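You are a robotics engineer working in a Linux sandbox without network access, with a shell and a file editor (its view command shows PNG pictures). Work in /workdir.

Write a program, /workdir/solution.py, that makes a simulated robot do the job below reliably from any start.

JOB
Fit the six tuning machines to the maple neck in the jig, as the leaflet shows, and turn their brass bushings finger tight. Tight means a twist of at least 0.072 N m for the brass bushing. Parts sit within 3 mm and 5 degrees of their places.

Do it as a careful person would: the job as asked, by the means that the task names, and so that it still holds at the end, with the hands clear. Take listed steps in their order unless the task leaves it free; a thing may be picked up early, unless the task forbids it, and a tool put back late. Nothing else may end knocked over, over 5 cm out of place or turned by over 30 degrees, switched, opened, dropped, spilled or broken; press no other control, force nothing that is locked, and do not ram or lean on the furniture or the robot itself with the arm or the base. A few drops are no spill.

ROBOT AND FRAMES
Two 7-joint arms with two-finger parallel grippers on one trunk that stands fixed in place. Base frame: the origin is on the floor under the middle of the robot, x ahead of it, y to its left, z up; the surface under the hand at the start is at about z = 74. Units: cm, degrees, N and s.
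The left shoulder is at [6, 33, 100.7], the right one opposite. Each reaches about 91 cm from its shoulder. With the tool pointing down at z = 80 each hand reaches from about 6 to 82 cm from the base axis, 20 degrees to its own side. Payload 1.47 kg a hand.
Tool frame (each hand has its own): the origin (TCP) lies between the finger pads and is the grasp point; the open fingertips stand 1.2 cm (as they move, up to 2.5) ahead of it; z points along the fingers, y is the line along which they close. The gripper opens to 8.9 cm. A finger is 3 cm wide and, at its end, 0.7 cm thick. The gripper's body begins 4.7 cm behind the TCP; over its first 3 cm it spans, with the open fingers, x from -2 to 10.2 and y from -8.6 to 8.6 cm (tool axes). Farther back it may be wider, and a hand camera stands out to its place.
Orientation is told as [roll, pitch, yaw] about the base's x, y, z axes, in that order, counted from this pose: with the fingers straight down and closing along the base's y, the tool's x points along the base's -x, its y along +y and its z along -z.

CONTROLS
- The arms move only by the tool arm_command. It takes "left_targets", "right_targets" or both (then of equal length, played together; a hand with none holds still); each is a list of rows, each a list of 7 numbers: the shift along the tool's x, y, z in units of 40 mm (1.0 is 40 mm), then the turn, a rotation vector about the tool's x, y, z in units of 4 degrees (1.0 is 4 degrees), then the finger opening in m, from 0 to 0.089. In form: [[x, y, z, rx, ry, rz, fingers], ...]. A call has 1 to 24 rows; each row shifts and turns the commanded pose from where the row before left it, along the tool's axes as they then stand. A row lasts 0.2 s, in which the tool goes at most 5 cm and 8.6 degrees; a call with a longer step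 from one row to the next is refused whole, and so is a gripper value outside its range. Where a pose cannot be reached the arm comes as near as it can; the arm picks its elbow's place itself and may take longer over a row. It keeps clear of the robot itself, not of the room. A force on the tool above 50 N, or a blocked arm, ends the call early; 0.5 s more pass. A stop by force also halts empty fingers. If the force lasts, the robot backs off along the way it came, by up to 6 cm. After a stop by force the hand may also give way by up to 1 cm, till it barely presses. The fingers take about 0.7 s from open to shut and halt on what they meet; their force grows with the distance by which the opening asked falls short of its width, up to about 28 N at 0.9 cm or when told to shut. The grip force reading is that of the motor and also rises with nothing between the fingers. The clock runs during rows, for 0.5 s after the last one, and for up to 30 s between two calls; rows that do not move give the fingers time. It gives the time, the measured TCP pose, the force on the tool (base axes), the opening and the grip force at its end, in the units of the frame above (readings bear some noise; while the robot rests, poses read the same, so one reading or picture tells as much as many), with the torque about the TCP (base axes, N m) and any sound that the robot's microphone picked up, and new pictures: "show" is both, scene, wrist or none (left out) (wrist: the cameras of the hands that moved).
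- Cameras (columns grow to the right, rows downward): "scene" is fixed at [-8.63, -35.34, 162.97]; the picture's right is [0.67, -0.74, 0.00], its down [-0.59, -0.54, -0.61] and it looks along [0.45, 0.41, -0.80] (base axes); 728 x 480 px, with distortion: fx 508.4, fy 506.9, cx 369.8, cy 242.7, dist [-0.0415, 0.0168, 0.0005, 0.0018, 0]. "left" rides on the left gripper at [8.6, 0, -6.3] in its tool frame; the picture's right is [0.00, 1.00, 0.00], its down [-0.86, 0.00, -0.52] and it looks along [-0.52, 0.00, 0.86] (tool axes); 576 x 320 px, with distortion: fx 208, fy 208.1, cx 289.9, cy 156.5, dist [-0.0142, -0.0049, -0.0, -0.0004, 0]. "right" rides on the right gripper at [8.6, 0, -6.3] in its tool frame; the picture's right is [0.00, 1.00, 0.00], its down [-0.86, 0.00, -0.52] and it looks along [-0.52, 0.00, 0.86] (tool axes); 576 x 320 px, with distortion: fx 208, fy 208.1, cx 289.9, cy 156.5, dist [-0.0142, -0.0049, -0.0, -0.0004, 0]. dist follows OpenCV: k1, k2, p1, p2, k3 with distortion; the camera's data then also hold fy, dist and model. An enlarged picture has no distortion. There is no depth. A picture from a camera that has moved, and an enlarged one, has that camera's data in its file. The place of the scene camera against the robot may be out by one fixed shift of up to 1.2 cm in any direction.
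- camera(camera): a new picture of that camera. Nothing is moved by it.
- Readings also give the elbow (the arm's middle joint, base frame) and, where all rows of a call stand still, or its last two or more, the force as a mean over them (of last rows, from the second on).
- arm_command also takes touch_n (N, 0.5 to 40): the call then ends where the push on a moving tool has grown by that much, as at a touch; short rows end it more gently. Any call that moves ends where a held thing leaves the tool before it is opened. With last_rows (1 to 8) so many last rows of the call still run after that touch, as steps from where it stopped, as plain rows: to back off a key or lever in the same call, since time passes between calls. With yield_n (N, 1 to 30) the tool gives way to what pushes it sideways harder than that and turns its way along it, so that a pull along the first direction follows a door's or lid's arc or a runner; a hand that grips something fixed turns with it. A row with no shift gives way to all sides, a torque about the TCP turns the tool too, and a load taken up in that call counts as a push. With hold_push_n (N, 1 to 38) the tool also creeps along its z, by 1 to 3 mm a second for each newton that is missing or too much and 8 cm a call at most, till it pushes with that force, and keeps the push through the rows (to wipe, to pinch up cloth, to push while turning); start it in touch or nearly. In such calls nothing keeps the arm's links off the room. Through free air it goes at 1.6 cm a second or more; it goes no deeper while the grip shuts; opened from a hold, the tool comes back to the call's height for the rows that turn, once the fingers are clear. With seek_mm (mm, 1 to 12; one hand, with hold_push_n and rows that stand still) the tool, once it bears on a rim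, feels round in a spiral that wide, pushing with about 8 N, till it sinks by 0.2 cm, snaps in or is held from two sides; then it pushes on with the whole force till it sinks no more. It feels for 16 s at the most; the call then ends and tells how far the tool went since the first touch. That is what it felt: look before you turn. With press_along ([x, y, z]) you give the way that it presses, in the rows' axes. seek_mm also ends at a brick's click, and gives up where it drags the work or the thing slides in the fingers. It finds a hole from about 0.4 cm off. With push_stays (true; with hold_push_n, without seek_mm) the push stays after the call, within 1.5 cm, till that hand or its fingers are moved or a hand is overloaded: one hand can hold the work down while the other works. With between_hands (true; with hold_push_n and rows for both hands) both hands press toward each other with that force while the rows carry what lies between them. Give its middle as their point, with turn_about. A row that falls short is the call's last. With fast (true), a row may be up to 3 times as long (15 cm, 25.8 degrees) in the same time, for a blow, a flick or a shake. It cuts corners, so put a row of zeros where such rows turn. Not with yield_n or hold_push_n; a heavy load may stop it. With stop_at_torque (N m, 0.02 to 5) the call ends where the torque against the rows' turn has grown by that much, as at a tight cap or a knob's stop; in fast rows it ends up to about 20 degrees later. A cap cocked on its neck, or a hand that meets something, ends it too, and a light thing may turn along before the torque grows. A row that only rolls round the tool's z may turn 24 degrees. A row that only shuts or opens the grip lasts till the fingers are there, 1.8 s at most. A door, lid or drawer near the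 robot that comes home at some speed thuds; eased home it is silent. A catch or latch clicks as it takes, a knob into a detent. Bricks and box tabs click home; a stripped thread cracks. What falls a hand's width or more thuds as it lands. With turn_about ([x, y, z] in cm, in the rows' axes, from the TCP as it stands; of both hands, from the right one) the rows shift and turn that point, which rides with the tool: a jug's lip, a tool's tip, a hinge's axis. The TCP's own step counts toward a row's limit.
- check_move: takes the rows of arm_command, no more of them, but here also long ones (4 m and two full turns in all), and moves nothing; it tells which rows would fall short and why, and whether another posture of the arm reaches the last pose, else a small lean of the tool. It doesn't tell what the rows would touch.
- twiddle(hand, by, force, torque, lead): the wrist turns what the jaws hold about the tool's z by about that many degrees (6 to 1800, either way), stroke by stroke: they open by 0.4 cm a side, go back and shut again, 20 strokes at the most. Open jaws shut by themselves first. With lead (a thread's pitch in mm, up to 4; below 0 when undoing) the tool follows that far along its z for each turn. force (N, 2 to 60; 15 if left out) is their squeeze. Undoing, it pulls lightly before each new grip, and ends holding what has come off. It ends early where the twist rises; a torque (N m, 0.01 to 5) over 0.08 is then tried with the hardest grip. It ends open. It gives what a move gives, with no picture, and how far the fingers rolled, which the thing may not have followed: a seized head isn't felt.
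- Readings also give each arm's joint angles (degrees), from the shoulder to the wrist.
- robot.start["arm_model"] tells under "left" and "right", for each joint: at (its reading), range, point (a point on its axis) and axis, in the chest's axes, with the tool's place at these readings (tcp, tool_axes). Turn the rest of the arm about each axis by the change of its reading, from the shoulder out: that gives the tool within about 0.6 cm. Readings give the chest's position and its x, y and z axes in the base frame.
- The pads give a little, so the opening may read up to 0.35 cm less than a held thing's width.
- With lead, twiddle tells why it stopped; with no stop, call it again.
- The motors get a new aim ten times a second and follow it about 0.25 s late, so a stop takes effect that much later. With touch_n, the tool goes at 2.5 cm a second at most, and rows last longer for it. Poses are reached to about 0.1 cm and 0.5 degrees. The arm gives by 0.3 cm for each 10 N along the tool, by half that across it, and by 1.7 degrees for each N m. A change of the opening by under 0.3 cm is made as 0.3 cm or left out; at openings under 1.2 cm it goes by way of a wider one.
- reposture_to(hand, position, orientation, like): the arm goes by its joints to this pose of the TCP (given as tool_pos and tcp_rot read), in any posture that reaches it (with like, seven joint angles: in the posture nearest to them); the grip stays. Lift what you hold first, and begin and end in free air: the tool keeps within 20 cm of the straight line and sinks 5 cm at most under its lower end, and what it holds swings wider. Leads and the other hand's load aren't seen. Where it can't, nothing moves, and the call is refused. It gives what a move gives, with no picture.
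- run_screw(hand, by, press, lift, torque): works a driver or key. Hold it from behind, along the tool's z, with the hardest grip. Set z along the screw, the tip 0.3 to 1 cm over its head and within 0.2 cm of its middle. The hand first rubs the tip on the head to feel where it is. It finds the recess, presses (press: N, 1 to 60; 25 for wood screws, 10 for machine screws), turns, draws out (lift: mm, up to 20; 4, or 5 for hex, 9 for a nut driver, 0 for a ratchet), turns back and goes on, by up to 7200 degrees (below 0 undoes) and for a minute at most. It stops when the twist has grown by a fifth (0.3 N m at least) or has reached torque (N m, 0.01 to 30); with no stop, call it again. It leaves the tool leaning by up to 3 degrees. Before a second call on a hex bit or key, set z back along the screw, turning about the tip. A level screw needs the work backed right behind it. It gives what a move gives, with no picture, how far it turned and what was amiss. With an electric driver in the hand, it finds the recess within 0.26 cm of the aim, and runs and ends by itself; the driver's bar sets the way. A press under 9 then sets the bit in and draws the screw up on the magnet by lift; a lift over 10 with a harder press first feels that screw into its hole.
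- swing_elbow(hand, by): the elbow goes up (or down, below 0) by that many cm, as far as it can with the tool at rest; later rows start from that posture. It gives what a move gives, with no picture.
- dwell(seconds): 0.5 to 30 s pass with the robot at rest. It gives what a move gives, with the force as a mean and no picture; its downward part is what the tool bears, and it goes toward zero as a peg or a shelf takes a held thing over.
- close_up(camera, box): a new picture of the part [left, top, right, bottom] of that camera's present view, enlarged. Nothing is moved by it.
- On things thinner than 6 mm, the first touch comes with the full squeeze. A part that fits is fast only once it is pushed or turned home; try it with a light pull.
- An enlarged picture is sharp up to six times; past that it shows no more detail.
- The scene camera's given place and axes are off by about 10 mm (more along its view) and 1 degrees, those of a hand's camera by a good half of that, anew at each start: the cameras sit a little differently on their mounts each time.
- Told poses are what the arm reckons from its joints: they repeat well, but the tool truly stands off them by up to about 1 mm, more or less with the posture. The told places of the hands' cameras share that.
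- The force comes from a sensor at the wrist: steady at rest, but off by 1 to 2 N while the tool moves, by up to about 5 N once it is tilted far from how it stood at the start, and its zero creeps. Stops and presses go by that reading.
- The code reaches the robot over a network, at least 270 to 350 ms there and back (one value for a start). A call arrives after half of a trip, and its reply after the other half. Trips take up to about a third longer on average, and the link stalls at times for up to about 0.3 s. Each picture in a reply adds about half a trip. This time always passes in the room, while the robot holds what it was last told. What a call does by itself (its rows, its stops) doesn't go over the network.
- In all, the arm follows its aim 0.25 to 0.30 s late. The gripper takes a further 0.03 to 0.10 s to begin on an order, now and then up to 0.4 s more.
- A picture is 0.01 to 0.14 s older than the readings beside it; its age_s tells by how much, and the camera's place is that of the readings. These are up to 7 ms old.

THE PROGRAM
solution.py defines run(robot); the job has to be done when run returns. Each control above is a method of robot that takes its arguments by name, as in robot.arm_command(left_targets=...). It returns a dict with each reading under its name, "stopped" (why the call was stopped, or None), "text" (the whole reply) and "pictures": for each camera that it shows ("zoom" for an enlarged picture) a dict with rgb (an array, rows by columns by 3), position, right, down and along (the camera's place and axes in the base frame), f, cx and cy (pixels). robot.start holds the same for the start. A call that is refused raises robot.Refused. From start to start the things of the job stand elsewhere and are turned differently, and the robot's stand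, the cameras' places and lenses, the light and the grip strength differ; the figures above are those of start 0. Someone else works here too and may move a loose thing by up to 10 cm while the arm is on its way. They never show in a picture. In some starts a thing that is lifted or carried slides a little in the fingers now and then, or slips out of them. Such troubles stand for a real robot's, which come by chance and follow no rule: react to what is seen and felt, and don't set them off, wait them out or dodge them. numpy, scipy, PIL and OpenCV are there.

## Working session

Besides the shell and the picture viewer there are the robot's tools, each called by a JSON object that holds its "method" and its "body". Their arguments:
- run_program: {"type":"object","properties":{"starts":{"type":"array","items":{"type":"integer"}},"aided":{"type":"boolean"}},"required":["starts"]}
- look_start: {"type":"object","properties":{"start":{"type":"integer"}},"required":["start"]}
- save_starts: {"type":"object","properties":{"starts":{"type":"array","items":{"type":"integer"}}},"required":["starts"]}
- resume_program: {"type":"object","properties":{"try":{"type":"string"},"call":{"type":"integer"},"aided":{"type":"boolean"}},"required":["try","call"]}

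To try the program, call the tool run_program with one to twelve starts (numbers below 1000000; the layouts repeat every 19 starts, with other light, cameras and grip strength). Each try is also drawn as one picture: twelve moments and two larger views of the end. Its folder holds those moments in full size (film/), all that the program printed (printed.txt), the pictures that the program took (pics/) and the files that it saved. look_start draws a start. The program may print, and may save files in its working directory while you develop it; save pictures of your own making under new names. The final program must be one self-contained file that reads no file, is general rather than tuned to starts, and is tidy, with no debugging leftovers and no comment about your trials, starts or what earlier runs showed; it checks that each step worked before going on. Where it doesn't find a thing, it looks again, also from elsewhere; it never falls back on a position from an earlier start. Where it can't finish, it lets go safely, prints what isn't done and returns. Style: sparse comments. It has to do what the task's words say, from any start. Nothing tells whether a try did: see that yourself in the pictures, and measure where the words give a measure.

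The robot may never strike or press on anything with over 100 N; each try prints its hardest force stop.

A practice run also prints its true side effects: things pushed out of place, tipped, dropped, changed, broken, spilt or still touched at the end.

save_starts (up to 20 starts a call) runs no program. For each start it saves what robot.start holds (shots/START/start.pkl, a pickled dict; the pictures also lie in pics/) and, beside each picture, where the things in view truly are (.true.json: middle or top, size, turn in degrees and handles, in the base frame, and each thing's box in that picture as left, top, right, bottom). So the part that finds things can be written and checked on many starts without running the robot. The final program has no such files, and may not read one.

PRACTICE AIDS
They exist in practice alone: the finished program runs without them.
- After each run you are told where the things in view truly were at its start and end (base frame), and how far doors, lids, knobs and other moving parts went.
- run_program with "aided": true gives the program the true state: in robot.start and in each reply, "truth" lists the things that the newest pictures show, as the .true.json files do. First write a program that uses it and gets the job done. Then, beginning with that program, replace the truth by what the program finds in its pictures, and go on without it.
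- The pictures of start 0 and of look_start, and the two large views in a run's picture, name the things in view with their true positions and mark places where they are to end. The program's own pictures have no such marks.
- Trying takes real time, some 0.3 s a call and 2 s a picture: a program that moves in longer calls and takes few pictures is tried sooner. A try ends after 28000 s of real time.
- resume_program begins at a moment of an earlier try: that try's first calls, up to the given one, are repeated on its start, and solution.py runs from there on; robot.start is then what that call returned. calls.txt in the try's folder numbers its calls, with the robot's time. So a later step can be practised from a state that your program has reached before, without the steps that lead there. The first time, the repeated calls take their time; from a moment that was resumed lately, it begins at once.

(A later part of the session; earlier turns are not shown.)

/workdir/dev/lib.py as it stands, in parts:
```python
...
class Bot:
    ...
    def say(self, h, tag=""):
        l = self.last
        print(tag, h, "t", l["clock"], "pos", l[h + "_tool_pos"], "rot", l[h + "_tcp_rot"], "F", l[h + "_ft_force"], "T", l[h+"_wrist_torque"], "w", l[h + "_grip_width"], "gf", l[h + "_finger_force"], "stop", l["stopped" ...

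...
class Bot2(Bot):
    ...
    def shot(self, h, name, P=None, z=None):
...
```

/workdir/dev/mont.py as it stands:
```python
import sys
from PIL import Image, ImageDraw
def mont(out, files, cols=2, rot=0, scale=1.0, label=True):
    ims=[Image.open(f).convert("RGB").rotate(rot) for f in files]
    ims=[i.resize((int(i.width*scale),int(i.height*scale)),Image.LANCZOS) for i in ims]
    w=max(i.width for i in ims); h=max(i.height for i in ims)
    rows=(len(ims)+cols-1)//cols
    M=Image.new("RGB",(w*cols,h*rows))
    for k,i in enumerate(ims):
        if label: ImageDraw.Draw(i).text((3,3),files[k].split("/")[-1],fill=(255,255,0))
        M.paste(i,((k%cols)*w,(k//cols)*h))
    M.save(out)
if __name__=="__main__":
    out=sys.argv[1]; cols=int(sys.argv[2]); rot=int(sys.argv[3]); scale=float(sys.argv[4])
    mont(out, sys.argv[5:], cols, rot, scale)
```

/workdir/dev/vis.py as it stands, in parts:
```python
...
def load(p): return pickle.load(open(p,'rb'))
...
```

```bash
cd /workdir; d=$(ls -d runs/*|tail -1); echo $d; cd $d; python3 ../../dev/mont.py /tmp/a.png 3 0 0.8 b0.png t0.png t4.png; tail -1 calls.txt; cd /workdir; cat > dev/e8.py <<'EOF'
def run(robot):
    b = Bot2(robot)
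    b.last = robot.dwell(seconds=0.5); b.grip["right"] = 0.0216; h = "right"
    J = np.array([43.513, 3.127, 0])
    G = J + [-2.1, -3.8, 0]
    for k, tq in enumerate([0.08, 0.08, 0.1, 0.15]):
        b.last = robot.twiddle(hand=h, by=720, force=15, torque=tq, lead=1.0); b.say(h, "tw %g" % tq)
        print([l for l in b.last["text"].split("\n") if not l.startswith(("left", "right_", "chest", "clock"))])
        print([(t["centre"], t["yaw"]) for t in robot.camera(camera=h).get("truth", []) if t["name"] != "leaflet" and t["centre"][2] > 76 and t["centre"][0] < 44 and t["centre"][1] < 1])
        b.shot(h, "t%d" % k, G + [0, 0, 79.5], 5)
EOF
cat dev/lib.py dev/e8.py > solution.py
```

```text
runs/010_start0
152 368.5 s close_up
```

View /tmp/a.png

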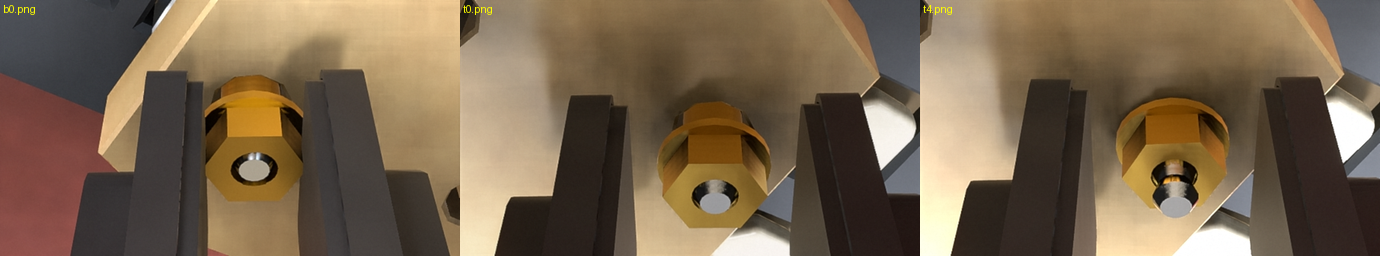

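{"method": "resume_program", "body": {"try": "010_start0", "call": 152, "aided": true}}

```text
start 0: the program ran to its end; ended at 443 s after 13 calls; force stops 0; side effects: none; picture: runs/011_start0/film.png
truly, at the start (base frame, cm): maple neck middle [30.7, 23.9, 75.4], turned -93.0 degrees; tuning machine middle [38.6, -10.4, 75.9], turned 80.0 degrees; tuning machine middle [23.8, -32.4, 75.9], turned 95.0 degrees; tuning machine middle [66.8, -18.4, 75.9], turned 140.0 degrees; tuning machine middle [54.3, -31.7, 75.9], turned -34.0 degrees; tuning machine middle [57.4, -8.9, 75.9], turned 169.0 degrees; tuning machine middle [50.5, -15.1, 75.9], turned 114.0 degrees; brass bushing middle [42.7, -33.1, 74.7], turned 171.0 degrees; brass bushing middle [41.7, -16.6, 74.7], turned -98.0 degrees; brass bushing middle [22.4, -4.9, 74.7], turned -60.0 degrees; brass bushing middle [42.1, -27.1, 74.7], turned 109.0 degrees; brass bushing middle [23.0, 13.6, 74.7], turned 94.0 degrees; brass bushing middle [42.1, -20.3, 74.7], turned -83.0 degrees; leaflet middle [63.5, 23.2, 87.3], turned -88.0 degrees; small peg board middle [28.5, -16.0, 74.9], turned -90.0 degrees
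truly, at the end (base frame, cm): maple neck middle [43.5, 24.6, 79.0], turned -90.0 degrees; tuning machine middle [46.0, -7.6, 75.9], turned 68.0 degrees; tuning machine middle [47.1, 2.9, 78.3], turned -91.0 degrees; tuning machine middle [47.1, -0.9, 78.3], turned -89.0 degrees; tuning machine middle [39.9, 7.2, 78.3], turned 88.0 degrees; tuning machine middle [39.9, 3.4, 78.3], turned 90.0 degrees; tuning machine middle [39.9, -0.3, 78.3], turned 87.0 degrees; brass bushing middle [41.4, -0.6, 78.9], turned 152.0 degrees; brass bushing middle [22.4, -4.9, 74.7], turned -60.0 degrees; brass bushing middle [42.1, -27.1, 74.7], turned 109.0 degrees; brass bushing middle [23.0, 13.6, 74.7], turned 94.0 degrees; brass bushing middle [42.1, -20.3, 74.7], turned -83.0 degrees; small peg board middle [28.5, -16.0, 74.9], turned -90.0 degrees; leaflet middle [63.5, 23.2, 87.3], turned -88.0 degrees
tw 0.08 right t 405.5 pos [41.4, -0.65, 81.82] rot [0.2, -0.4, 138.1] F [-0.8, -0.4, 0.7] T [0.07, -0.11, -0.01] w 2.12 gf 0.0 stop the twist at the wrist rose to the torque asked for
['fingers rolled: 400.0', 'strokes: 5', 'stopped: the twist at the wrist rose to the torque asked for']
[([39.9, -0.3, 78.3], 87.0), ([41.4, -0.6, 78.9], 168.0)]
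tw 0.08 right t 417.2 pos [41.4, -0.66, 81.82] rot [0.2, -0.4, 136.0] F [-0.5, -0.8, 0.7] T [0.11, -0.08, 0.0] w 1.91 gf 0.0 stop the twist at the wrist rose to the torque asked for
['fingers rolled: 2.0', 'strokes: 2', 'stopped: the twist at the wrist rose to the torque asked for']
[([39.9, -0.3, 78.3], 87.0), ([41.4, -0.6, 78.9], 166.0)]
tw 0.1 right t 429.2 pos [41.41, -0.67, 81.81] rot [0.2, -0.4, 132.3] F [-0.3, -0.2, 0.3] T [0.04, -0.05, 0.01] w 1.91 gf 0.1 stop the twist at the wrist rose to the torque asked for
['fingers rolled: 2.0', 'strokes: 2', 'stopped: the twist at the wrist rose to the torque asked for']
[([39.9, -0.3, 78.3], 87.0), ([41.4, -0.6, 78.9], 162.0)]
tw 0.15 right t 441.7 pos [41.4, -0.68, 81.81] rot [0.2, -0.4, 122.8] F [-0.7, -0.6, 0.4] T [0.08, -0.11, 0.01] w 1.91 gf 0.0 stop the twist at the wrist rose to the torque asked for
['fingers rolled: 2.0', 'strokes: 2', 'stopped: the twist at the wrist rose to the torque asked for']
[([39.9, -0.3, 78.3], 87.0), ([41.4, -0.6, 78.9], 152.0)]
```

```bash
cd /workdir
mkdir -p src && cat > src/a_base.py <<'EOF'
"""Fit six tuning machines to a guitar neck in its jig and turn their bushings finger tight.

Lengths are in cm and angles in degrees. Poses are 4 x 4 matrices in the base frame.
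"""
import itertools

import cv2
import numpy as np
from numpy.linalg import inv, norm
from scipy import ndimage
from scipy.optimize import least_squares
from scipy.spatial.transform import Rotation

TABLE = 74.0
UP = np.array([0.0, 0.0, 1.0])
FINGERS_DOWN = np.diag([-1.0, 1.0, -1.0, 1.0])


class Trouble(Exception):
    """A step did not work out."""


# ---------------------------------------------------------------- poses

def shift(x, y=0.0, z=0.0):
    T = np.eye(4)
    T[:3, 3] = x if np.ndim(x) else (x, y, z)
    return T


def turn(x, y=0.0, z=0.0):
    T = np.eye(4)
    T[:3, :3] = cv2.Rodrigues(np.radians(np.array(x if np.ndim(x) else (x, y, z), float)))[0]
    return T


def yawed(angle):
    return turn(0, 0, angle)


def nudge(six):
    return shift(six[:3]) @ turn(six[3:6])


def carry(T, points):
    return np.asarray(points, float) @ T[:3, :3].T + T[:3, 3]


def spot(T):
    return T[:3, 3].copy()


def attitude(T):
    return shift(-T[:3, 3]) @ T


def rotvec(T):
    return Rotation.from_matrix(T[:3, :3]).as_rotvec(degrees=True)


def unit(v):
    return v / np.maximum(norm(v, axis=-1, keepdims=True), 1e-9)


def bearing(v):
    return float(np.degrees(np.arctan2(v[1], v[0])))


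def heading(angle):
    return np.array([np.cos(np.radians(angle)), np.sin(np.radians(angle)), 0.0])


def wrap(angle, period=360.0):
    return (angle + period / 2) % period - period / 2


def tilt(T):
    return float(np.degrees(np.arccos(np.clip(T[2, 2], -1, 1))))


def swing(a, b):
    """The shortest turn that takes direction a to direction b."""
    axis = np.cross(a, b)
    return turn(unit(axis) * np.degrees(np.arctan2(norm(axis), np.dot(a, b))))


def grid(*axes):
    return np.array(list(itertools.product(*axes)), float)


def tool_pose(point, yaw, pitch=0.0):
    """A positive pitch raises the camera's side of the hand."""
    return shift(point) @ yawed(yaw) @ turn(0, pitch, 0) @ FINGERS_DOWN


EOF
cat > src/b_shapes.py <<'EOF'
# ---------------------------------------------------------------- shapes of the things

def at_height(outline, z):
    return np.c_[outline, np.full(len(outline), z)]


def ring(radius, z, n=20):
    angles = np.arange(n) * 2 * np.pi / n
    return at_height(radius * np.c_[np.cos(angles), np.sin(angles)], z)


def prism(outline, low, high):
    return np.vstack([at_height(outline[:, :2], low), at_height(outline[:, :2], high)])


def mirrored(half):
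    half = np.array(half, float)
    return np.vstack([half, half[::-1] * (-1, 1)])


def rectangle(x0, x1, y0, y1):
    return np.array([[x0, y0], [x1, y0], [x1, y1], [x0, y1]], float)


# Jig: origin on the table under the middle of the pockets, x toward the leaflet, y toward the heel.
FLOOR, PLATE_TOP, BED = 2.4, 2.88, 3.6
PLATE = rectangle(-7.5, 7.5, -7.0, 6.8)
POSTS = [(side * 2.1, y) for side in (1, -1) for y in (3.8, 0.0, -3.8)]
POCKET = np.array([[-1.04, -1.045], [1.44, -1.045], [1.44, -0.848], [2.107, -0.848], [2.107, -1.697],
                   [4.245, -1.697], [4.245, 0.893], [2.107, 0.893], [2.107, 0.044], [1.44, 0.044],
                   [1.44, 1.045], [-1.04, 1.045]])
POCKETS = [POCKET * np.sign(x) + (x, y) for x, y in POSTS]
SEATS = [shift(x, y, FLOOR) @ yawed(-90 * np.sign(x)) for x, y in POSTS]

# Tuning machine: origin under the post, y toward the key.
POST_TOP = 3.8
CASE = mirrored([[0.665, -0.91], [0.9, -0.675], [0.9, 1.055], [0.665, 1.29]])
KEY_OUTLINE = mirrored([[0.52, 2.29], [1.095, 2.87], [1.02, 3.72], [0.78, 3.97]]) + (0.39, 0)
KEY = np.vstack([prism(KEY_OUTLINE, 0.48, 0.74),
                 prism((KEY_OUTLINE - (0.39, 3.2)) * 0.88 + (0.39, 3.2), 0.33, 0.89)])
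CHROME = [prism(CASE * 1.08, 0, 1.2),
          prism(ring(0.3, 0, 10), 1.2, POST_TOP),
          ring(0.22, 0, 8)[:, [0, 2, 1]].repeat(2, 0) + np.tile([[0.39, 1.3, 0.6], [0.39, 2.3, 0.6]], (8, 1))]

# Bushing: origin in the end of the shank, z toward the hexagon, x toward one of its corners.
BUSHING_TOP, FLANGE_TOP = 1.5, 1.0
HEXAGON = ring(0.697, BUSHING_TOP, 6)
BRASS = [prism(ring(0.43, 0), 0, 0.84), prism(ring(0.777, 0, 28), 0.84, FLANGE_TOP),
         prism(HEXAGON, FLANGE_TOP, BUSHING_TOP)]

# Neck: origin under the middle of the holes, y toward the heel.
HEAD_TOP, BOARD_TOP, NECK_END, BALANCE = 1.4, 2.5, 49.8, 23.3
HEAD = mirrored([[1.4, -6.89], [3.6, -5.79], [3.3, 5.79], [2.27, 8.11]])
BOARD = mirrored([[2.15, 8.4], [2.7, NECK_END]])
HOLE = ring(0.537, HEAD_TOP, 10)


EOF
cat > src/c_view.py <<'EOF'
# ---------------------------------------------------------------- pictures

def fingertip(opening):
    """How far the fingertips stand ahead of the TCP."""
    return float(np.interp(opening, [0, 0.6, 2, 3.5, 5, 7, 8.9], [2.42, 2.46, 2.5, 2.42, 2.25, 1.85, 1.2]))


def finger_boxes(opening):
    """(low corner, high corner) of the parts of both fingers, in the tool frame."""
    half, tip = opening / 2, fingertip(opening)
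    one = [((-1.5, half, tip - 6), (1.5, half + 0.7, tip)),
           ((-1.5, half, tip - 6), (1.5, half + 1.45, tip - 2.4)),
           ((-1.9, half + 0.3, tip - 9), (1.9, half + 3.6, tip - 4.6))]
    other = [((a[0], -b[1], a[2]), (b[0], -a[1], b[2])) for a, b in one]
    return np.array(one + other)


def camera_pose(picture):
    u, _, vt = np.linalg.svd(np.stack([picture["right"], picture["down"], picture["along"]], 1))
    T = shift(picture["position"])
    T[:3, :3] = u @ vt
    return T


class View:
    """A picture from a hand camera, with the place it was taken from."""

    def __init__(self, picture, eye, opening):
        self.picture, self.eye, self.opening = picture, eye, opening
        self.rgb = picture["rgb"].astype(np.float32)
        self.told = camera_pose(picture)
        self.tool = self.told @ inv(eye.mount)

    @property
    def camera(self):
        return self.told @ nudge(self.eye.error)

    def pixels(self, local):
        p = self.picture
        depth = np.maximum(local[..., 2], 0.5)
        x, y = local[..., 0] / depth, local[..., 1] / depth
        if "dist" in p:
            k1, k2, p1, p2, k3 = p["dist"]
            r2 = np.minimum(x * x + y * y, 3.5)
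            gain = 1 + r2 * (k1 + r2 * (k2 + r2 * k3))
            x, y = (x * gain + 2 * p1 * x * y + p2 * (r2 + 2 * x * x),
                    y * gain + 2 * p2 * x * y + p1 * (r2 + 2 * y * y))
        return np.stack([p["cx"] + p["f"] * x, p["cy"] + p.get("fy", p["f"]) * y], -1)

    def project(self, points):
        return self.pixels(carry(inv(self.camera), points))

    def scale(self, point):
        """Pixels for each cm at that point."""
        return self.picture["f"] / max(carry(inv(self.camera), point)[2], 1.0)

    def shows(self, points, margin=0.1):
        """Which of the points lie in the picture and not behind a finger."""
        uv = self.project(points)
        rows, columns = self.rgb.shape[:2]
        seen = (uv[..., 0] > 2) & (uv[..., 0] < columns - 3) & (uv[..., 1] > 2) & (uv[..., 1] < rows - 3)
        start = carry(inv(self.tool), spot(self.camera))
        way = carry(inv(self.tool), points) - start + 1e-9
        for low, high in finger_boxes(self.opening):
            a, b = (low - margin - start) / way, (high + margin - start) / way
            enter, leave = np.minimum(a, b).max(-1), np.maximum(a, b).min(-1)
            seen &= ~((enter < leave) & (enter < 1))
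        return seen

    def sample(self, points, image=None):
        uv = self.project(points).astype(np.float32)
        return cv2.remap(self.rgb if image is None else image, uv[..., 0], uv[..., 1], cv2.INTER_LINEAR,
                         borderMode=cv2.BORDER_REPLICATE)


class Eye:
    """A hand camera: its told mount in the tool frame, and how far the true one is from that."""

    def __init__(self, picture, tool):
        self.lens = {key: value for key, value in picture.items() if key != "rgb"}
        self.rows, self.columns = picture["rgb"].shape[:2]
        self.mount = inv(tool) @ camera_pose(picture)
        self.error = np.zeros(6)


class Chart:
    """A grid of cells on the xy plane of a pose; rows run along its x."""

    def __init__(self, T, xs, ys, cell):
        self.T, self.cell, self.corner = T, cell, np.array([xs[0], ys[0]], float)
        x, y = np.meshgrid(np.arange(xs[0], xs[1], cell), np.arange(ys[0], ys[1], cell), indexing="ij")
        self.local = np.stack([x, y, 0 * x], -1)
        self.points = carry(T, self.local)
        self.shape = x.shape

    def point(self, row, column):
        return carry(self.T, np.r_[self.corner + self.cell * np.array([row, column]), 0])

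    def fill(self, outline, value=1.0, image=None):
        image = np.zeros(self.shape, np.float32) if image is None else image
        corners = ((np.asarray(outline)[:, :2] - self.corner) / self.cell)[:, ::-1]
        return cv2.fillPoly(image, [np.round(corners * 16).astype(np.int32)], value, shift=4)


def blur(image, sigma):
    return cv2.GaussianBlur(image, (0, 0), sigma)


def chroma(rgb):
    """log(green / red) and log(green / blue); a colour cast only offsets them."""
    logs = np.log(rgb + 8.0)
    return np.stack([logs[..., 1] - logs[..., 0], logs[..., 1] - logs[..., 2]], -1)


def best_match(view, chart, image, draw, angles, radius):
    """Where a drawn pattern best correlates with a view laid on the chart: (score, pose)."""
    laid = view.sample(chart.points, image)
    seen = view.shows(chart.points, 0.5).astype(np.float32)
    if seen.sum() < 100:
        return 0.0, None
    laid = (laid - laid[seen > 0].mean()) * seen
    stamp = Chart(np.eye(4), (-radius, radius + 1e-6), (-radius, radius + 1e-6), chart.cell)

    def correlate(a, b):
        return cv2.filter2D(a, -1, b, borderType=cv2.BORDER_CONSTANT)

    best = (0.0, None)
    for angle in angles:
        pattern, area = draw(stamp, yawed(angle))
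        pattern = blur(pattern, 1.0) * area
        count = np.maximum(correlate(seen, area), 1)
        s, t = correlate(laid, area), correlate(seen, pattern)
        spread = (np.maximum(correlate(laid ** 2, area) - s * s / count, 0.003 * count)
                  * np.maximum(correlate(seen, pattern ** 2) - t * t / count, 0.003 * count))
        score = (correlate(laid, pattern) - s * t / count) / np.sqrt(spread) * np.sqrt(count / area.sum())
        row, column = np.unravel_index(score.argmax(), score.shape)
        if score[row, column] > best[0]:
            best = (float(score[row, column]), shift(chart.point(row, column)) @ attitude(chart.T) @ yawed(angle))
    return best


# ---------------------------------------------------------------- fitting outlines to edges

ANY_EDGE, LIGHT_INSIDE, DARK_INSIDE, RED_INSIDE, RED_OUTSIDE = range(5)


def marks_on(loop, kind, spacing, inset=0.0):
    """Rows of (point, tangent, inward direction, kind of edge) along a closed loop."""
    loop = np.asarray(loop, float)
    ahead = np.roll(loop, -1, 0)
    axis = unit(np.cross(loop - loop.mean(0), ahead - loop.mean(0)).sum(0))
    rows, run = [], 0.0
    for a, b in zip(loop, ahead):
        length = norm(b - a) - 2 * inset
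        count = int((run + length) / spacing) - int(run / spacing) if length > 0 else 0
        run += max(length, 0)
        along = unit(b - a)
        for k in range(count):
            rows.append(np.r_[a + along * (inset + length * (k + 0.5) / count), along, np.cross(axis, along), kind])
    return np.array(rows).reshape(-1, 10)


def flatten(points, eye):
    """Points as seen from the eye, on a plane square to the line of sight."""
    look = unit(points.mean(0) - eye) if points.ndim > 1 else unit(points - eye)
    local = (points - eye) @ swing(UP, look)[:3, :3]
    return (local[:, :2] / local[:, 2:]).astype(np.float32)


def silhouette(solid, eye):
    return solid[cv2.convexHull(flatten(solid, eye) * 1000, returnPoints=False)[:, 0]]


def covered(points, solid, eye, margin=0.03):
    """Which points appear inside the outline of a convex solid, or within the margin of it."""
    flat = flatten(np.vstack([solid, points]), eye) * norm(solid.mean(0) - eye)
    hull = cv2.convexHull(flat[:len(solid)])
    return np.array([cv2.pointPolygonTest(hull, (float(u), float(v)), True) > -margin
                     for u, v in flat[len(solid):]], bool)


def find_edges(view, T, marks, reach):
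    """For each mark in view: its point, the nearby edge's pixel, the normal there and whether there is one."""
    points = carry(T, marks[:, :3])
    seen = view.shows(points)
    marks, points = marks[seen], points[seen]
    if len(marks) == 0:
        return np.zeros((0, 3)), np.zeros((0, 2)), np.zeros((0, 2)), np.zeros(0, bool)
    uv = view.project(points)
    tangent = unit(view.project(points + 0.01 * marks[:, 3:6] @ T[:3, :3].T) - uv)
    inward = view.project(points + 0.01 * marks[:, 6:9] @ T[:3, :3].T) - uv
    normal = np.c_[-tangent[:, 1], tangent[:, 0]]
    normal *= np.where((normal * inward).sum(1) < 0, -1, 1)[:, None]
    span = max(reach * view.scale(points.mean(0)), 2.0)
    steps = np.arange(-np.ceil(span) - 2, np.ceil(span) + 2.1, 0.5)
    lines = uv[:, None] + normal[:, None] * steps[None, :, None]
    profile = 0
    for side in (-1, 0, 1):
        q = (lines + side * tangent[:, None]).astype(np.float32)
        profile = profile + cv2.remap(view.rgb, q[..., 0], q[..., 1], cv2.INTER_CUBIC,
                                      borderMode=cv2.BORDER_REPLICATE) / 3
    slope = 2 * ndimage.gaussian_filter1d(profile, 1.6, axis=1, order=1)
    strengths = np.stack([norm(slope, axis=2) / 1.5, slope.mean(2), -slope.mean(2), slope[..., 0], -slope[..., 0]])
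    strength = strengths[marks[:, 9].astype(int), np.arange(len(marks))]
    peak = (strength >= np.roll(strength, 1, 1)) & (strength >= np.roll(strength, -1, 1)) & (abs(steps) <= span)
    worth = np.where(peak, np.sqrt(np.maximum(strength, 0)) * np.exp(-0.5 * (steps / span) ** 2), 0)
    at = np.clip(worth.argmax(1), 1, len(steps) - 2)
    before, top, after = (strength[np.arange(len(marks)), at + k] for k in (-1, 0, 1))
    offset = steps[at] + 0.5 * np.clip(0.5 * (before - after) / np.minimum(before - 2 * top + after, -1e-6), -1, 1)
    found = (worth.max(1) > 0) & (top > 1.2 + 0.012 * profile.mean((1, 2)))
    return marks[:, :3], uv + normal * offset[:, None], normal, found


def fit(views, marks_of, T, slack, reaches, about=(0, 0, 0), eye=None):
    """Move a thing's pose until its marks lie on edges in all views: (pose, share of marks that do).

    slack says how far it may shift along and turn about the base axes; with eye, the camera's mount is fitted too.
    """
    middle = carry(T, about)
    slack = np.r_[slack, [0.6] * 6 if eye else []]
    values = np.r_[np.zeros(6), eye.error if eye else []]

    def moved(x):
        return shift(middle) @ nudge(x) @ shift(-middle) @ T

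    def misses(x, found):
        pose = moved(x)
        if eye:
            eye.error = x[6:]
        return np.concatenate([((view.project(carry(pose, points)) - edge) * normal).sum(1)[ok]
                               for view, (points, edge, normal, ok) in zip(views, found)])

    share = 0.0
    for reach in reaches:
        pose = moved(values)
        found = [find_edges(view, pose, marks_of(carry(inv(pose), spot(view.camera))), reach) for view in views]
        scale = np.mean([view.scale(middle) for view in views])
        for _ in range(4):
            miss = misses(values, found)
            if len(miss) < 12:
                return T, 0.0
            weight = 1 / (1 + (miss / max(0.5, reach * scale / 3)) ** 2)
            slopes = np.stack([(misses(values + 1e-3 * step, found) - miss) / 1e-3 for step in np.eye(len(values))], 1)
            weighted = slopes.T * weight / max(1.0, reach * scale / 3) ** 2
            values = values - np.linalg.solve(weighted @ slopes + np.diag(1 / slack ** 2),
                                              weighted @ miss + values / slack ** 2)
        share = (abs(misses(values, found)) < max(1.0, 0.02 * scale)).sum() / sum(len(f[3]) for f in found)
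    return moved(values), float(share)


EOF
cat > src/d_jig.py <<'EOF'
# ---------------------------------------------------------------- the jig

POCKET_MARKS = np.vstack([marks_on(at_height(p, FLOOR), RED_INSIDE, 0.35, 0.3) for p in POCKETS])
PLATE_MARKS = marks_on(at_height(PLATE, PLATE_TOP), RED_OUTSIDE, 0.4, 0.5)


def jig_marks(eye):
    """A pocket's floor ends at the foot of a wall that faces the camera, else at the top of the wall."""
    marks = POCKET_MARKS.copy()
    facing = (unit(eye - marks[:, :3]) * marks[:, 6:9]).sum(1)
    marks[facing < 0, 2] = PLATE_TOP
    rim = PLATE_MARKS[((eye - PLATE_MARKS[:, :3]) * PLATE_MARKS[:, 6:9]).sum(1) > 0]
    return np.vstack([marks[(facing > 0) | (facing < -0.15)], rim])


def draw_jig(stamp, T):
    def outline(points):
        return carry(T, at_height(points, 0))

    pattern = 1 - stamp.fill(outline(PLATE))
    for pocket in POCKETS:
        stamp.fill(outline(pocket), 1.0, pattern)
    return pattern, stamp.fill(outline(PLATE * 1.12))


def find_jig(view, around, radius):
    chart = Chart(shift(around[0], around[1], TABLE + 2.7), (-radius, radius), (-radius, radius), 0.2)
    score, T = best_match(view, chart, np.log(view.rgb[..., 0] + 15), draw_jig, np.arange(-16, 17, 4), 11.4)
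    return score, None if T is None else shift(0, 0, -2.7) @ T


EOF
cat > dev/build.sh <<'EOF'
#!/bin/bash
# usage: build.sh [extra dev files appended]
cd /workdir; cat src/*.py > dev/sol.py; cat dev/sol.py "$@" > solution.py
EOF
chmod +x dev/build.sh; dev/build.sh; cat > dev/t1.py <<'EOF'
from sol import *
import pickle, json, time
def start_view(d,h):
    T=shift(d[h+'_tool_pos']); T[:3,:3]=Rotation.from_euler('xyz',d[h+'_tcp_rot'],degrees=True).as_matrix(); T=T@FINGERS_DOWN
    return View(d['pictures'][h],Eye(d['pictures'][h],T),8.88)
if __name__=='__main__':
  for s in list(range(38)):
    d=pickle.load(open(f'/workdir/shots/{s}/start.pkl','rb')); out=[]; t=time.time()
    lf=[x for c in ('scene','left','right') for x in json.load(open(f'/workdir/shots/{s}/pics/000_{c}.true.json'))['things'] if x['name']=='leaflet']
    for h in ('left','right'):
        v=start_view(d,h); sc,T=find_jig(v,(52,0),36)
        T2,sh=fit([v],jig_marks,T,[1,1,1,1,1,3],[0.5,0.3,0.2])
        out.append('%.2f %s %.1f sh %.2f'%(sc,spot(T2).round(1),bearing(T2[:3,0]),sh))
    print(s,' | '.join(out),'leaf',(np.array(lf[0]['centre'])-spot(T2)).round(0)[:2] if lf else '',lf[0]['yaw'] if lf else '','%.1fs'%(time.time()-t))
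EOF
cd dev; python3 t1.py
```

```text
0 0.83 [43.   4.  73.9] -0.2 sh 1.00 | 0.76 [43.1  3.2 74.6] 0.5 sh 1.00 leaf [20. 20.] -88.0 0.6s
1 0.87 [53.7 13.5 73.4] 0.6 sh 0.98 | 0.81 [53.2 13.6 73.5] 0.2 sh 0.99 leaf [19. 13.] -87.0 0.6s
2 0.59 [47.1  8.3 74.6] -0.6 sh 0.97 | 0.68 [48.4  8.7 74.4] -0.1 sh 1.00 leaf [21.  9.] -91.0 0.6s
3 0.78 [63.5  3.9 74.4] -0.3 sh 0.88 | 0.68 [63.2  3.  74.1] -0.6 sh 0.88 leaf [20. 13.] -87.0 0.5s
4 0.86 [58.4  2.9 74. ] 0.4 sh 1.00 | 0.76 [58.7  3.5 74.8] -0.5 sh 1.00 leaf [19.  7.] -87.0 0.6s
5 0.75 [47.8  3.  73.5] -1.1 sh 0.93 | 0.69 [47.5  2.7 74.5] -0.1 sh 1.00 leaf [21. 12.] -93.0 0.6s
6 0.81 [43.8 -6.7 73.9] -0.2 sh 0.88 | 0.64 [43.7 -7.7 73.8] -0.1 sh 0.89 leaf [19. 13.] -90.0 0.6s
7 0.80 [47.8 13.3 73.8] 0.2 sh 0.91 | 0.71 [48.5 12.9 74. ] -0.8 sh 0.89 leaf [19.  9.] -86.0 0.6s
8 0.83 [48.4 13.  74.2] 0.2 sh 1.00 | 0.77 [48.7 12.9 74.3] 0.5 sh 0.98 leaf [20. 15.] -89.0 0.6s
9 0.83 [42.7 12.2 74.2] -0.6 sh 0.98 | 0.74 [42.6 13.  73.4] -0.1 sh 1.00 leaf [22. 10.] -90.0 0.6s
10 0.74 [53.3 -2.4 72.7] -0.2 sh 0.98 | 0.72 [54.2 -2.9 72.9] -0.1 sh 0.94 leaf [19. 14.] -88.0 0.6s
11 0.80 [48.2 -1.7 73.1] -0.3 sh 0.92 | 0.72 [48.5 -2.2 73.8] 0.1 sh 0.89 leaf [20. 11.] -91.0 0.6s
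12 0.73 [57.4 -1.7 73.5] -0.0 sh 0.97 | 0.62 [58.7 -2.1 74.2] -0.5 sh 0.96 leaf   0.6s
13 0.75 [54.7  2.7 73.7] 0.4 sh 0.99 | 0.71 [52.9  2.5 73.9] 0.1 sh 0.98 leaf [21. 14.] -92.0 0.6s
14 0.74 [53.4  8.3 73.6] -0.4 sh 0.88 | 0.67 [52.9  8.3 74.7] -0.4 sh 0.89 leaf [20.  5.] -89.0 0.6s
15 0.78 [48.8  3.  73.7] -0.2 sh 0.90 | 0.74 [48.3  3.7 73.3] 0.2 sh 0.94 leaf [19.  8.] -87.0 0.6s
16 0.84 [48.6 -1.6 73.8] 0.0 sh 0.88 | 0.72 [49.3 -1.8 73.2] -0.1 sh 0.92 leaf [19. 13.] -92.0 0.6s
17 0.89 [54.7  3.2 73.5] -0.3 sh 0.95 | 0.78 [53.1  2.1 74.6] -0.1 sh 0.91 leaf [19. 14.] -86.0 0.6s
18 0.80 [48.5 -2.3 74.5] -0.6 sh 0.95 | 0.78 [48.3 -1.6 74.4] -0.5 sh 0.90 leaf [18. 13.] -85.0 0.6s
19 0.80 [44.3  3.3 73.1] -0.5 sh 1.00 | 0.71 [43.3  2.6 74.2] 0.3 sh 1.00 leaf [20. 21.] -88.0 0.6s
20 0.79 [53.7 12.9 74. ] 0.1 sh 0.99 | 0.77 [52.9 12.2 73.6] -0.2 sh 1.00 leaf [19. 15.] -87.0 0.6s
21 0.80 [49.8  7.7 73.5] 0.4 sh 0.99 | 0.72 [48.8  8.5 73.4] 0.8 sh 0.99 leaf [20. 10.] -91.0 0.6s
22 0.70 [63.4  3.1 75.3] -0.3 sh 0.96 | 0.68 [63.   3.3 74.6] -0.5 sh 0.90 leaf   0.6s
23 0.81 [58.7  2.9 74.5] -0.2 sh 1.00 | 0.73 [58.9  3.6 74.2] -0.1 sh 1.00 leaf [19.  7.] -87.0 0.6s
24 0.83 [48.7  3.8 74.1] 0.2 sh 0.97 | 0.75 [48.1  3.3 72.9] -0.1 sh 0.98 leaf [21. 11.] -93.0 0.6s
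25 0.73 [43.4 -7.3 75. ] 0.2 sh 0.90 | 0.77 [42.4 -6.8 73.8] 0.3 sh 0.96 leaf [20. 12.] -90.0 0.5s
26 0.74 [48.8 12.7 74.1] -0.1 sh 0.92 | 0.73 [48.7 13.5 74. ] -0.2 sh 0.90 leaf [19.  8.] -86.0 0.5s
27 0.85 [48.2 13.4 74.5] -0.7 sh 0.98 | 0.80 [48.2 13.4 73.8] 0.3 sh 1.00 leaf [20. 15.] -89.0 0.5s
28 0.81 [43.  11.9 74.2] -0.2 sh 0.99 | 0.79 [42.6 12.6 74.6] -0.0 sh 0.99 leaf [22. 10.] -90.0 0.6s
29 0.81 [53.7 -1.7 73.5] 0.0 sh 0.96 | 0.81 [53.  -1.3 73.8] 0.3 sh 1.00 leaf [20. 13.] -88.0 0.6s
30 0.82 [49.4 -1.8 73.6] 0.6 sh 0.88 | 0.83 [49.2 -1.9 74.3] -0.3 sh 0.88 leaf [19. 10.] -91.0 0.6s
31 0.79 [58.6 -1.4 73.5] 0.3 sh 0.94 | 0.76 [58.  -2.1 74.8] 0.1 sh 0.95 leaf   0.6s
32 0.79 [52.5  2.3 72.9] -0.1 sh 1.00 | 0.71 [52.8  3.5 74. ] 0.3 sh 1.00 leaf [22. 13.] -92.0 0.7s
33 0.75 [53.5  8.3 73.8] -0.3 sh 0.87 | 0.65 [53.3  8.8 75.2] 0.0 sh 0.90 leaf [20.  5.] -89.0 0.7s
34 0.73 [48.3  2.8 73.6] -0.3 sh 0.90 | 0.82 [47.7  3.2 74.3] 0.7 sh 0.94 leaf [19.  9.] -87.0 0.7s
35 0.77 [48.1 -2.  74. ] -0.6 sh 0.92 | 0.77 [48.7 -1.8 74.4] -0.3 sh 0.90 leaf [20. 13.] -92.0 0.7s
36 0.81 [53.3  3.5 74.3] -0.5 sh 0.93 | 0.75 [53.5  3.8 73.8] 0.2 sh 0.90 leaf [19. 12.] -86.0 0.7s
37 0.85 [48.  -1.4 73.6] 0.3 sh 0.91 | 0.79 [48.1 -1.5 74.5] -0.1 sh 0.94 leaf [19. 13.] -85.0 0.7s
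```

```bash
cd /workdir && ls -la . src dev runs && cat dev/build.sh
```

```text
.:
total 56
drwxr-xr-x  8 agent agent  4096 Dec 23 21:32 .
drwxr-xr-x 22 root  root   4096 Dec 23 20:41 ..
drwxr-xr-x  2 agent agent  4096 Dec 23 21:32 dev
drwxr-xr-x  2 agent agent  4096 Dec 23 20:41 pics
drwxr-xr-x 11 agent agent  4096 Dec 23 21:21 runs
drwxr-xr-x 41 agent agent  4096 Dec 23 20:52 shots
-rw-r--r--  1 agent agent 17329 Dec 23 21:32 solution.py
drwxr-xr-x  2 agent agent  4096 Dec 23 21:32 src
drwxr-xr-x  3 agent agent  4096 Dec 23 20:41 start0

dev:
total 124
drwxr-xr-x 2 agent agent  4096 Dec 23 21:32 .
drwxr-xr-x 8 agent agent  4096 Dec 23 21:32 ..
-rwxr-xr-x 1 agent agent   131 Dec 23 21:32 build.sh
-rw-r--r-- 1 agent agent  1214 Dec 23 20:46 e1.py
-rw-r--r-- 1 agent agent  2523 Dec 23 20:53 e2.py
-rw-r--r-- 1 agent agent  4605 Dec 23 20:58 e3.py
-rw-r--r-- 1 agent agent  1542 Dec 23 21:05 e4.py
-rw-r--r-- 1 agent agent  2026 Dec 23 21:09 e5.py
-rw-r--r-- 1 agent agent  1221 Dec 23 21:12 e6.py
-rw-r--r-- 1 agent agent   811 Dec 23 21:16 e7.py
-rw-r--r-- 1 agent agent   683 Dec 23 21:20 e8.py
-rw-r--r-- 1 agent agent  4214 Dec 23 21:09 lib.py
-rw-r--r-- 1 agent agent   664 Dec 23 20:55 m1.py
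-rw-r--r-- 1 agent agent  3387 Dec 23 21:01 m2.py
-rw-r--r-- 1 agent agent   594 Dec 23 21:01 m3.py
-rw-r--r-- 1 agent agent  4342 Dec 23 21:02 m4.py
-rw-r--r-- 1 agent agent  1760 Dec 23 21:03 m5.py
-rw-r--r-- 1 agent agent  1826 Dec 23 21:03 m6.py
-rw-r--r-- 1 agent agent   184 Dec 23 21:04 m_left0.npy
-rw-r--r-- 1 agent agent   184 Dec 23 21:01 m_right0.npy
-rw-r--r-- 1 agent agent   734 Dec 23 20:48 mont.py
-rw-r--r-- 1 agent agent 17329 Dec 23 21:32 sol.py
-rw-r--r-- 1 agent agent   928 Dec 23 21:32 t1.py
-rw-r--r-- 1 agent agent  1950 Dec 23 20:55 vis.py

runs:
total 44
drwxr-xr-x 11 agent agent 4096 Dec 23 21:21 .
drwxr-xr-x  8 agent agent 4096 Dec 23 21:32 ..
drwxr-xr-x  3 agent agent 4096 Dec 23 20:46 002_start1
drwxr-xr-x  4 agent agent 4096 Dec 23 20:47 003_start0
drwxr-xr-x  4 agent agent 4096 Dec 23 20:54 005_start0
drwxr-xr-x  4 agent agent 4096 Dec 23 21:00 006_start0
drwxr-xr-x  4 agent agent 4096 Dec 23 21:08 007_start0
drwxr-xr-x  4 agent agent 4096 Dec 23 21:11 008_start0
drwxr-xr-x  4 agent agent 4096 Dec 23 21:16 009_start0
drwxr-xr-x  4 agent agent 4096 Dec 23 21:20 010_start0
drwxr-xr-x  4 agent agent 4096 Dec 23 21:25 011_start0

src:
total 32
drwxr-xr-x 2 agent agent  4096 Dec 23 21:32 .
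drwxr-xr-x 8 agent agent  4096 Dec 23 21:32 ..
-rw-r--r-- 1 agent agent  2110 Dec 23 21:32 a_base.py
-rw-r--r-- 1 agent agent  2448 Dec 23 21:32 b_shapes.py
-rw-r--r-- 1 agent agent 11520 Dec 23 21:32 c_view.py
-rw-r--r-- 1 agent agent  1251 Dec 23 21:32 d_jig.py
#!/bin/bash
# usage: build.sh [extra dev files appended]
cd /workdir; cat src/*.py > dev/sol.py; cat dev/sol.py "$@" > solution.py
```

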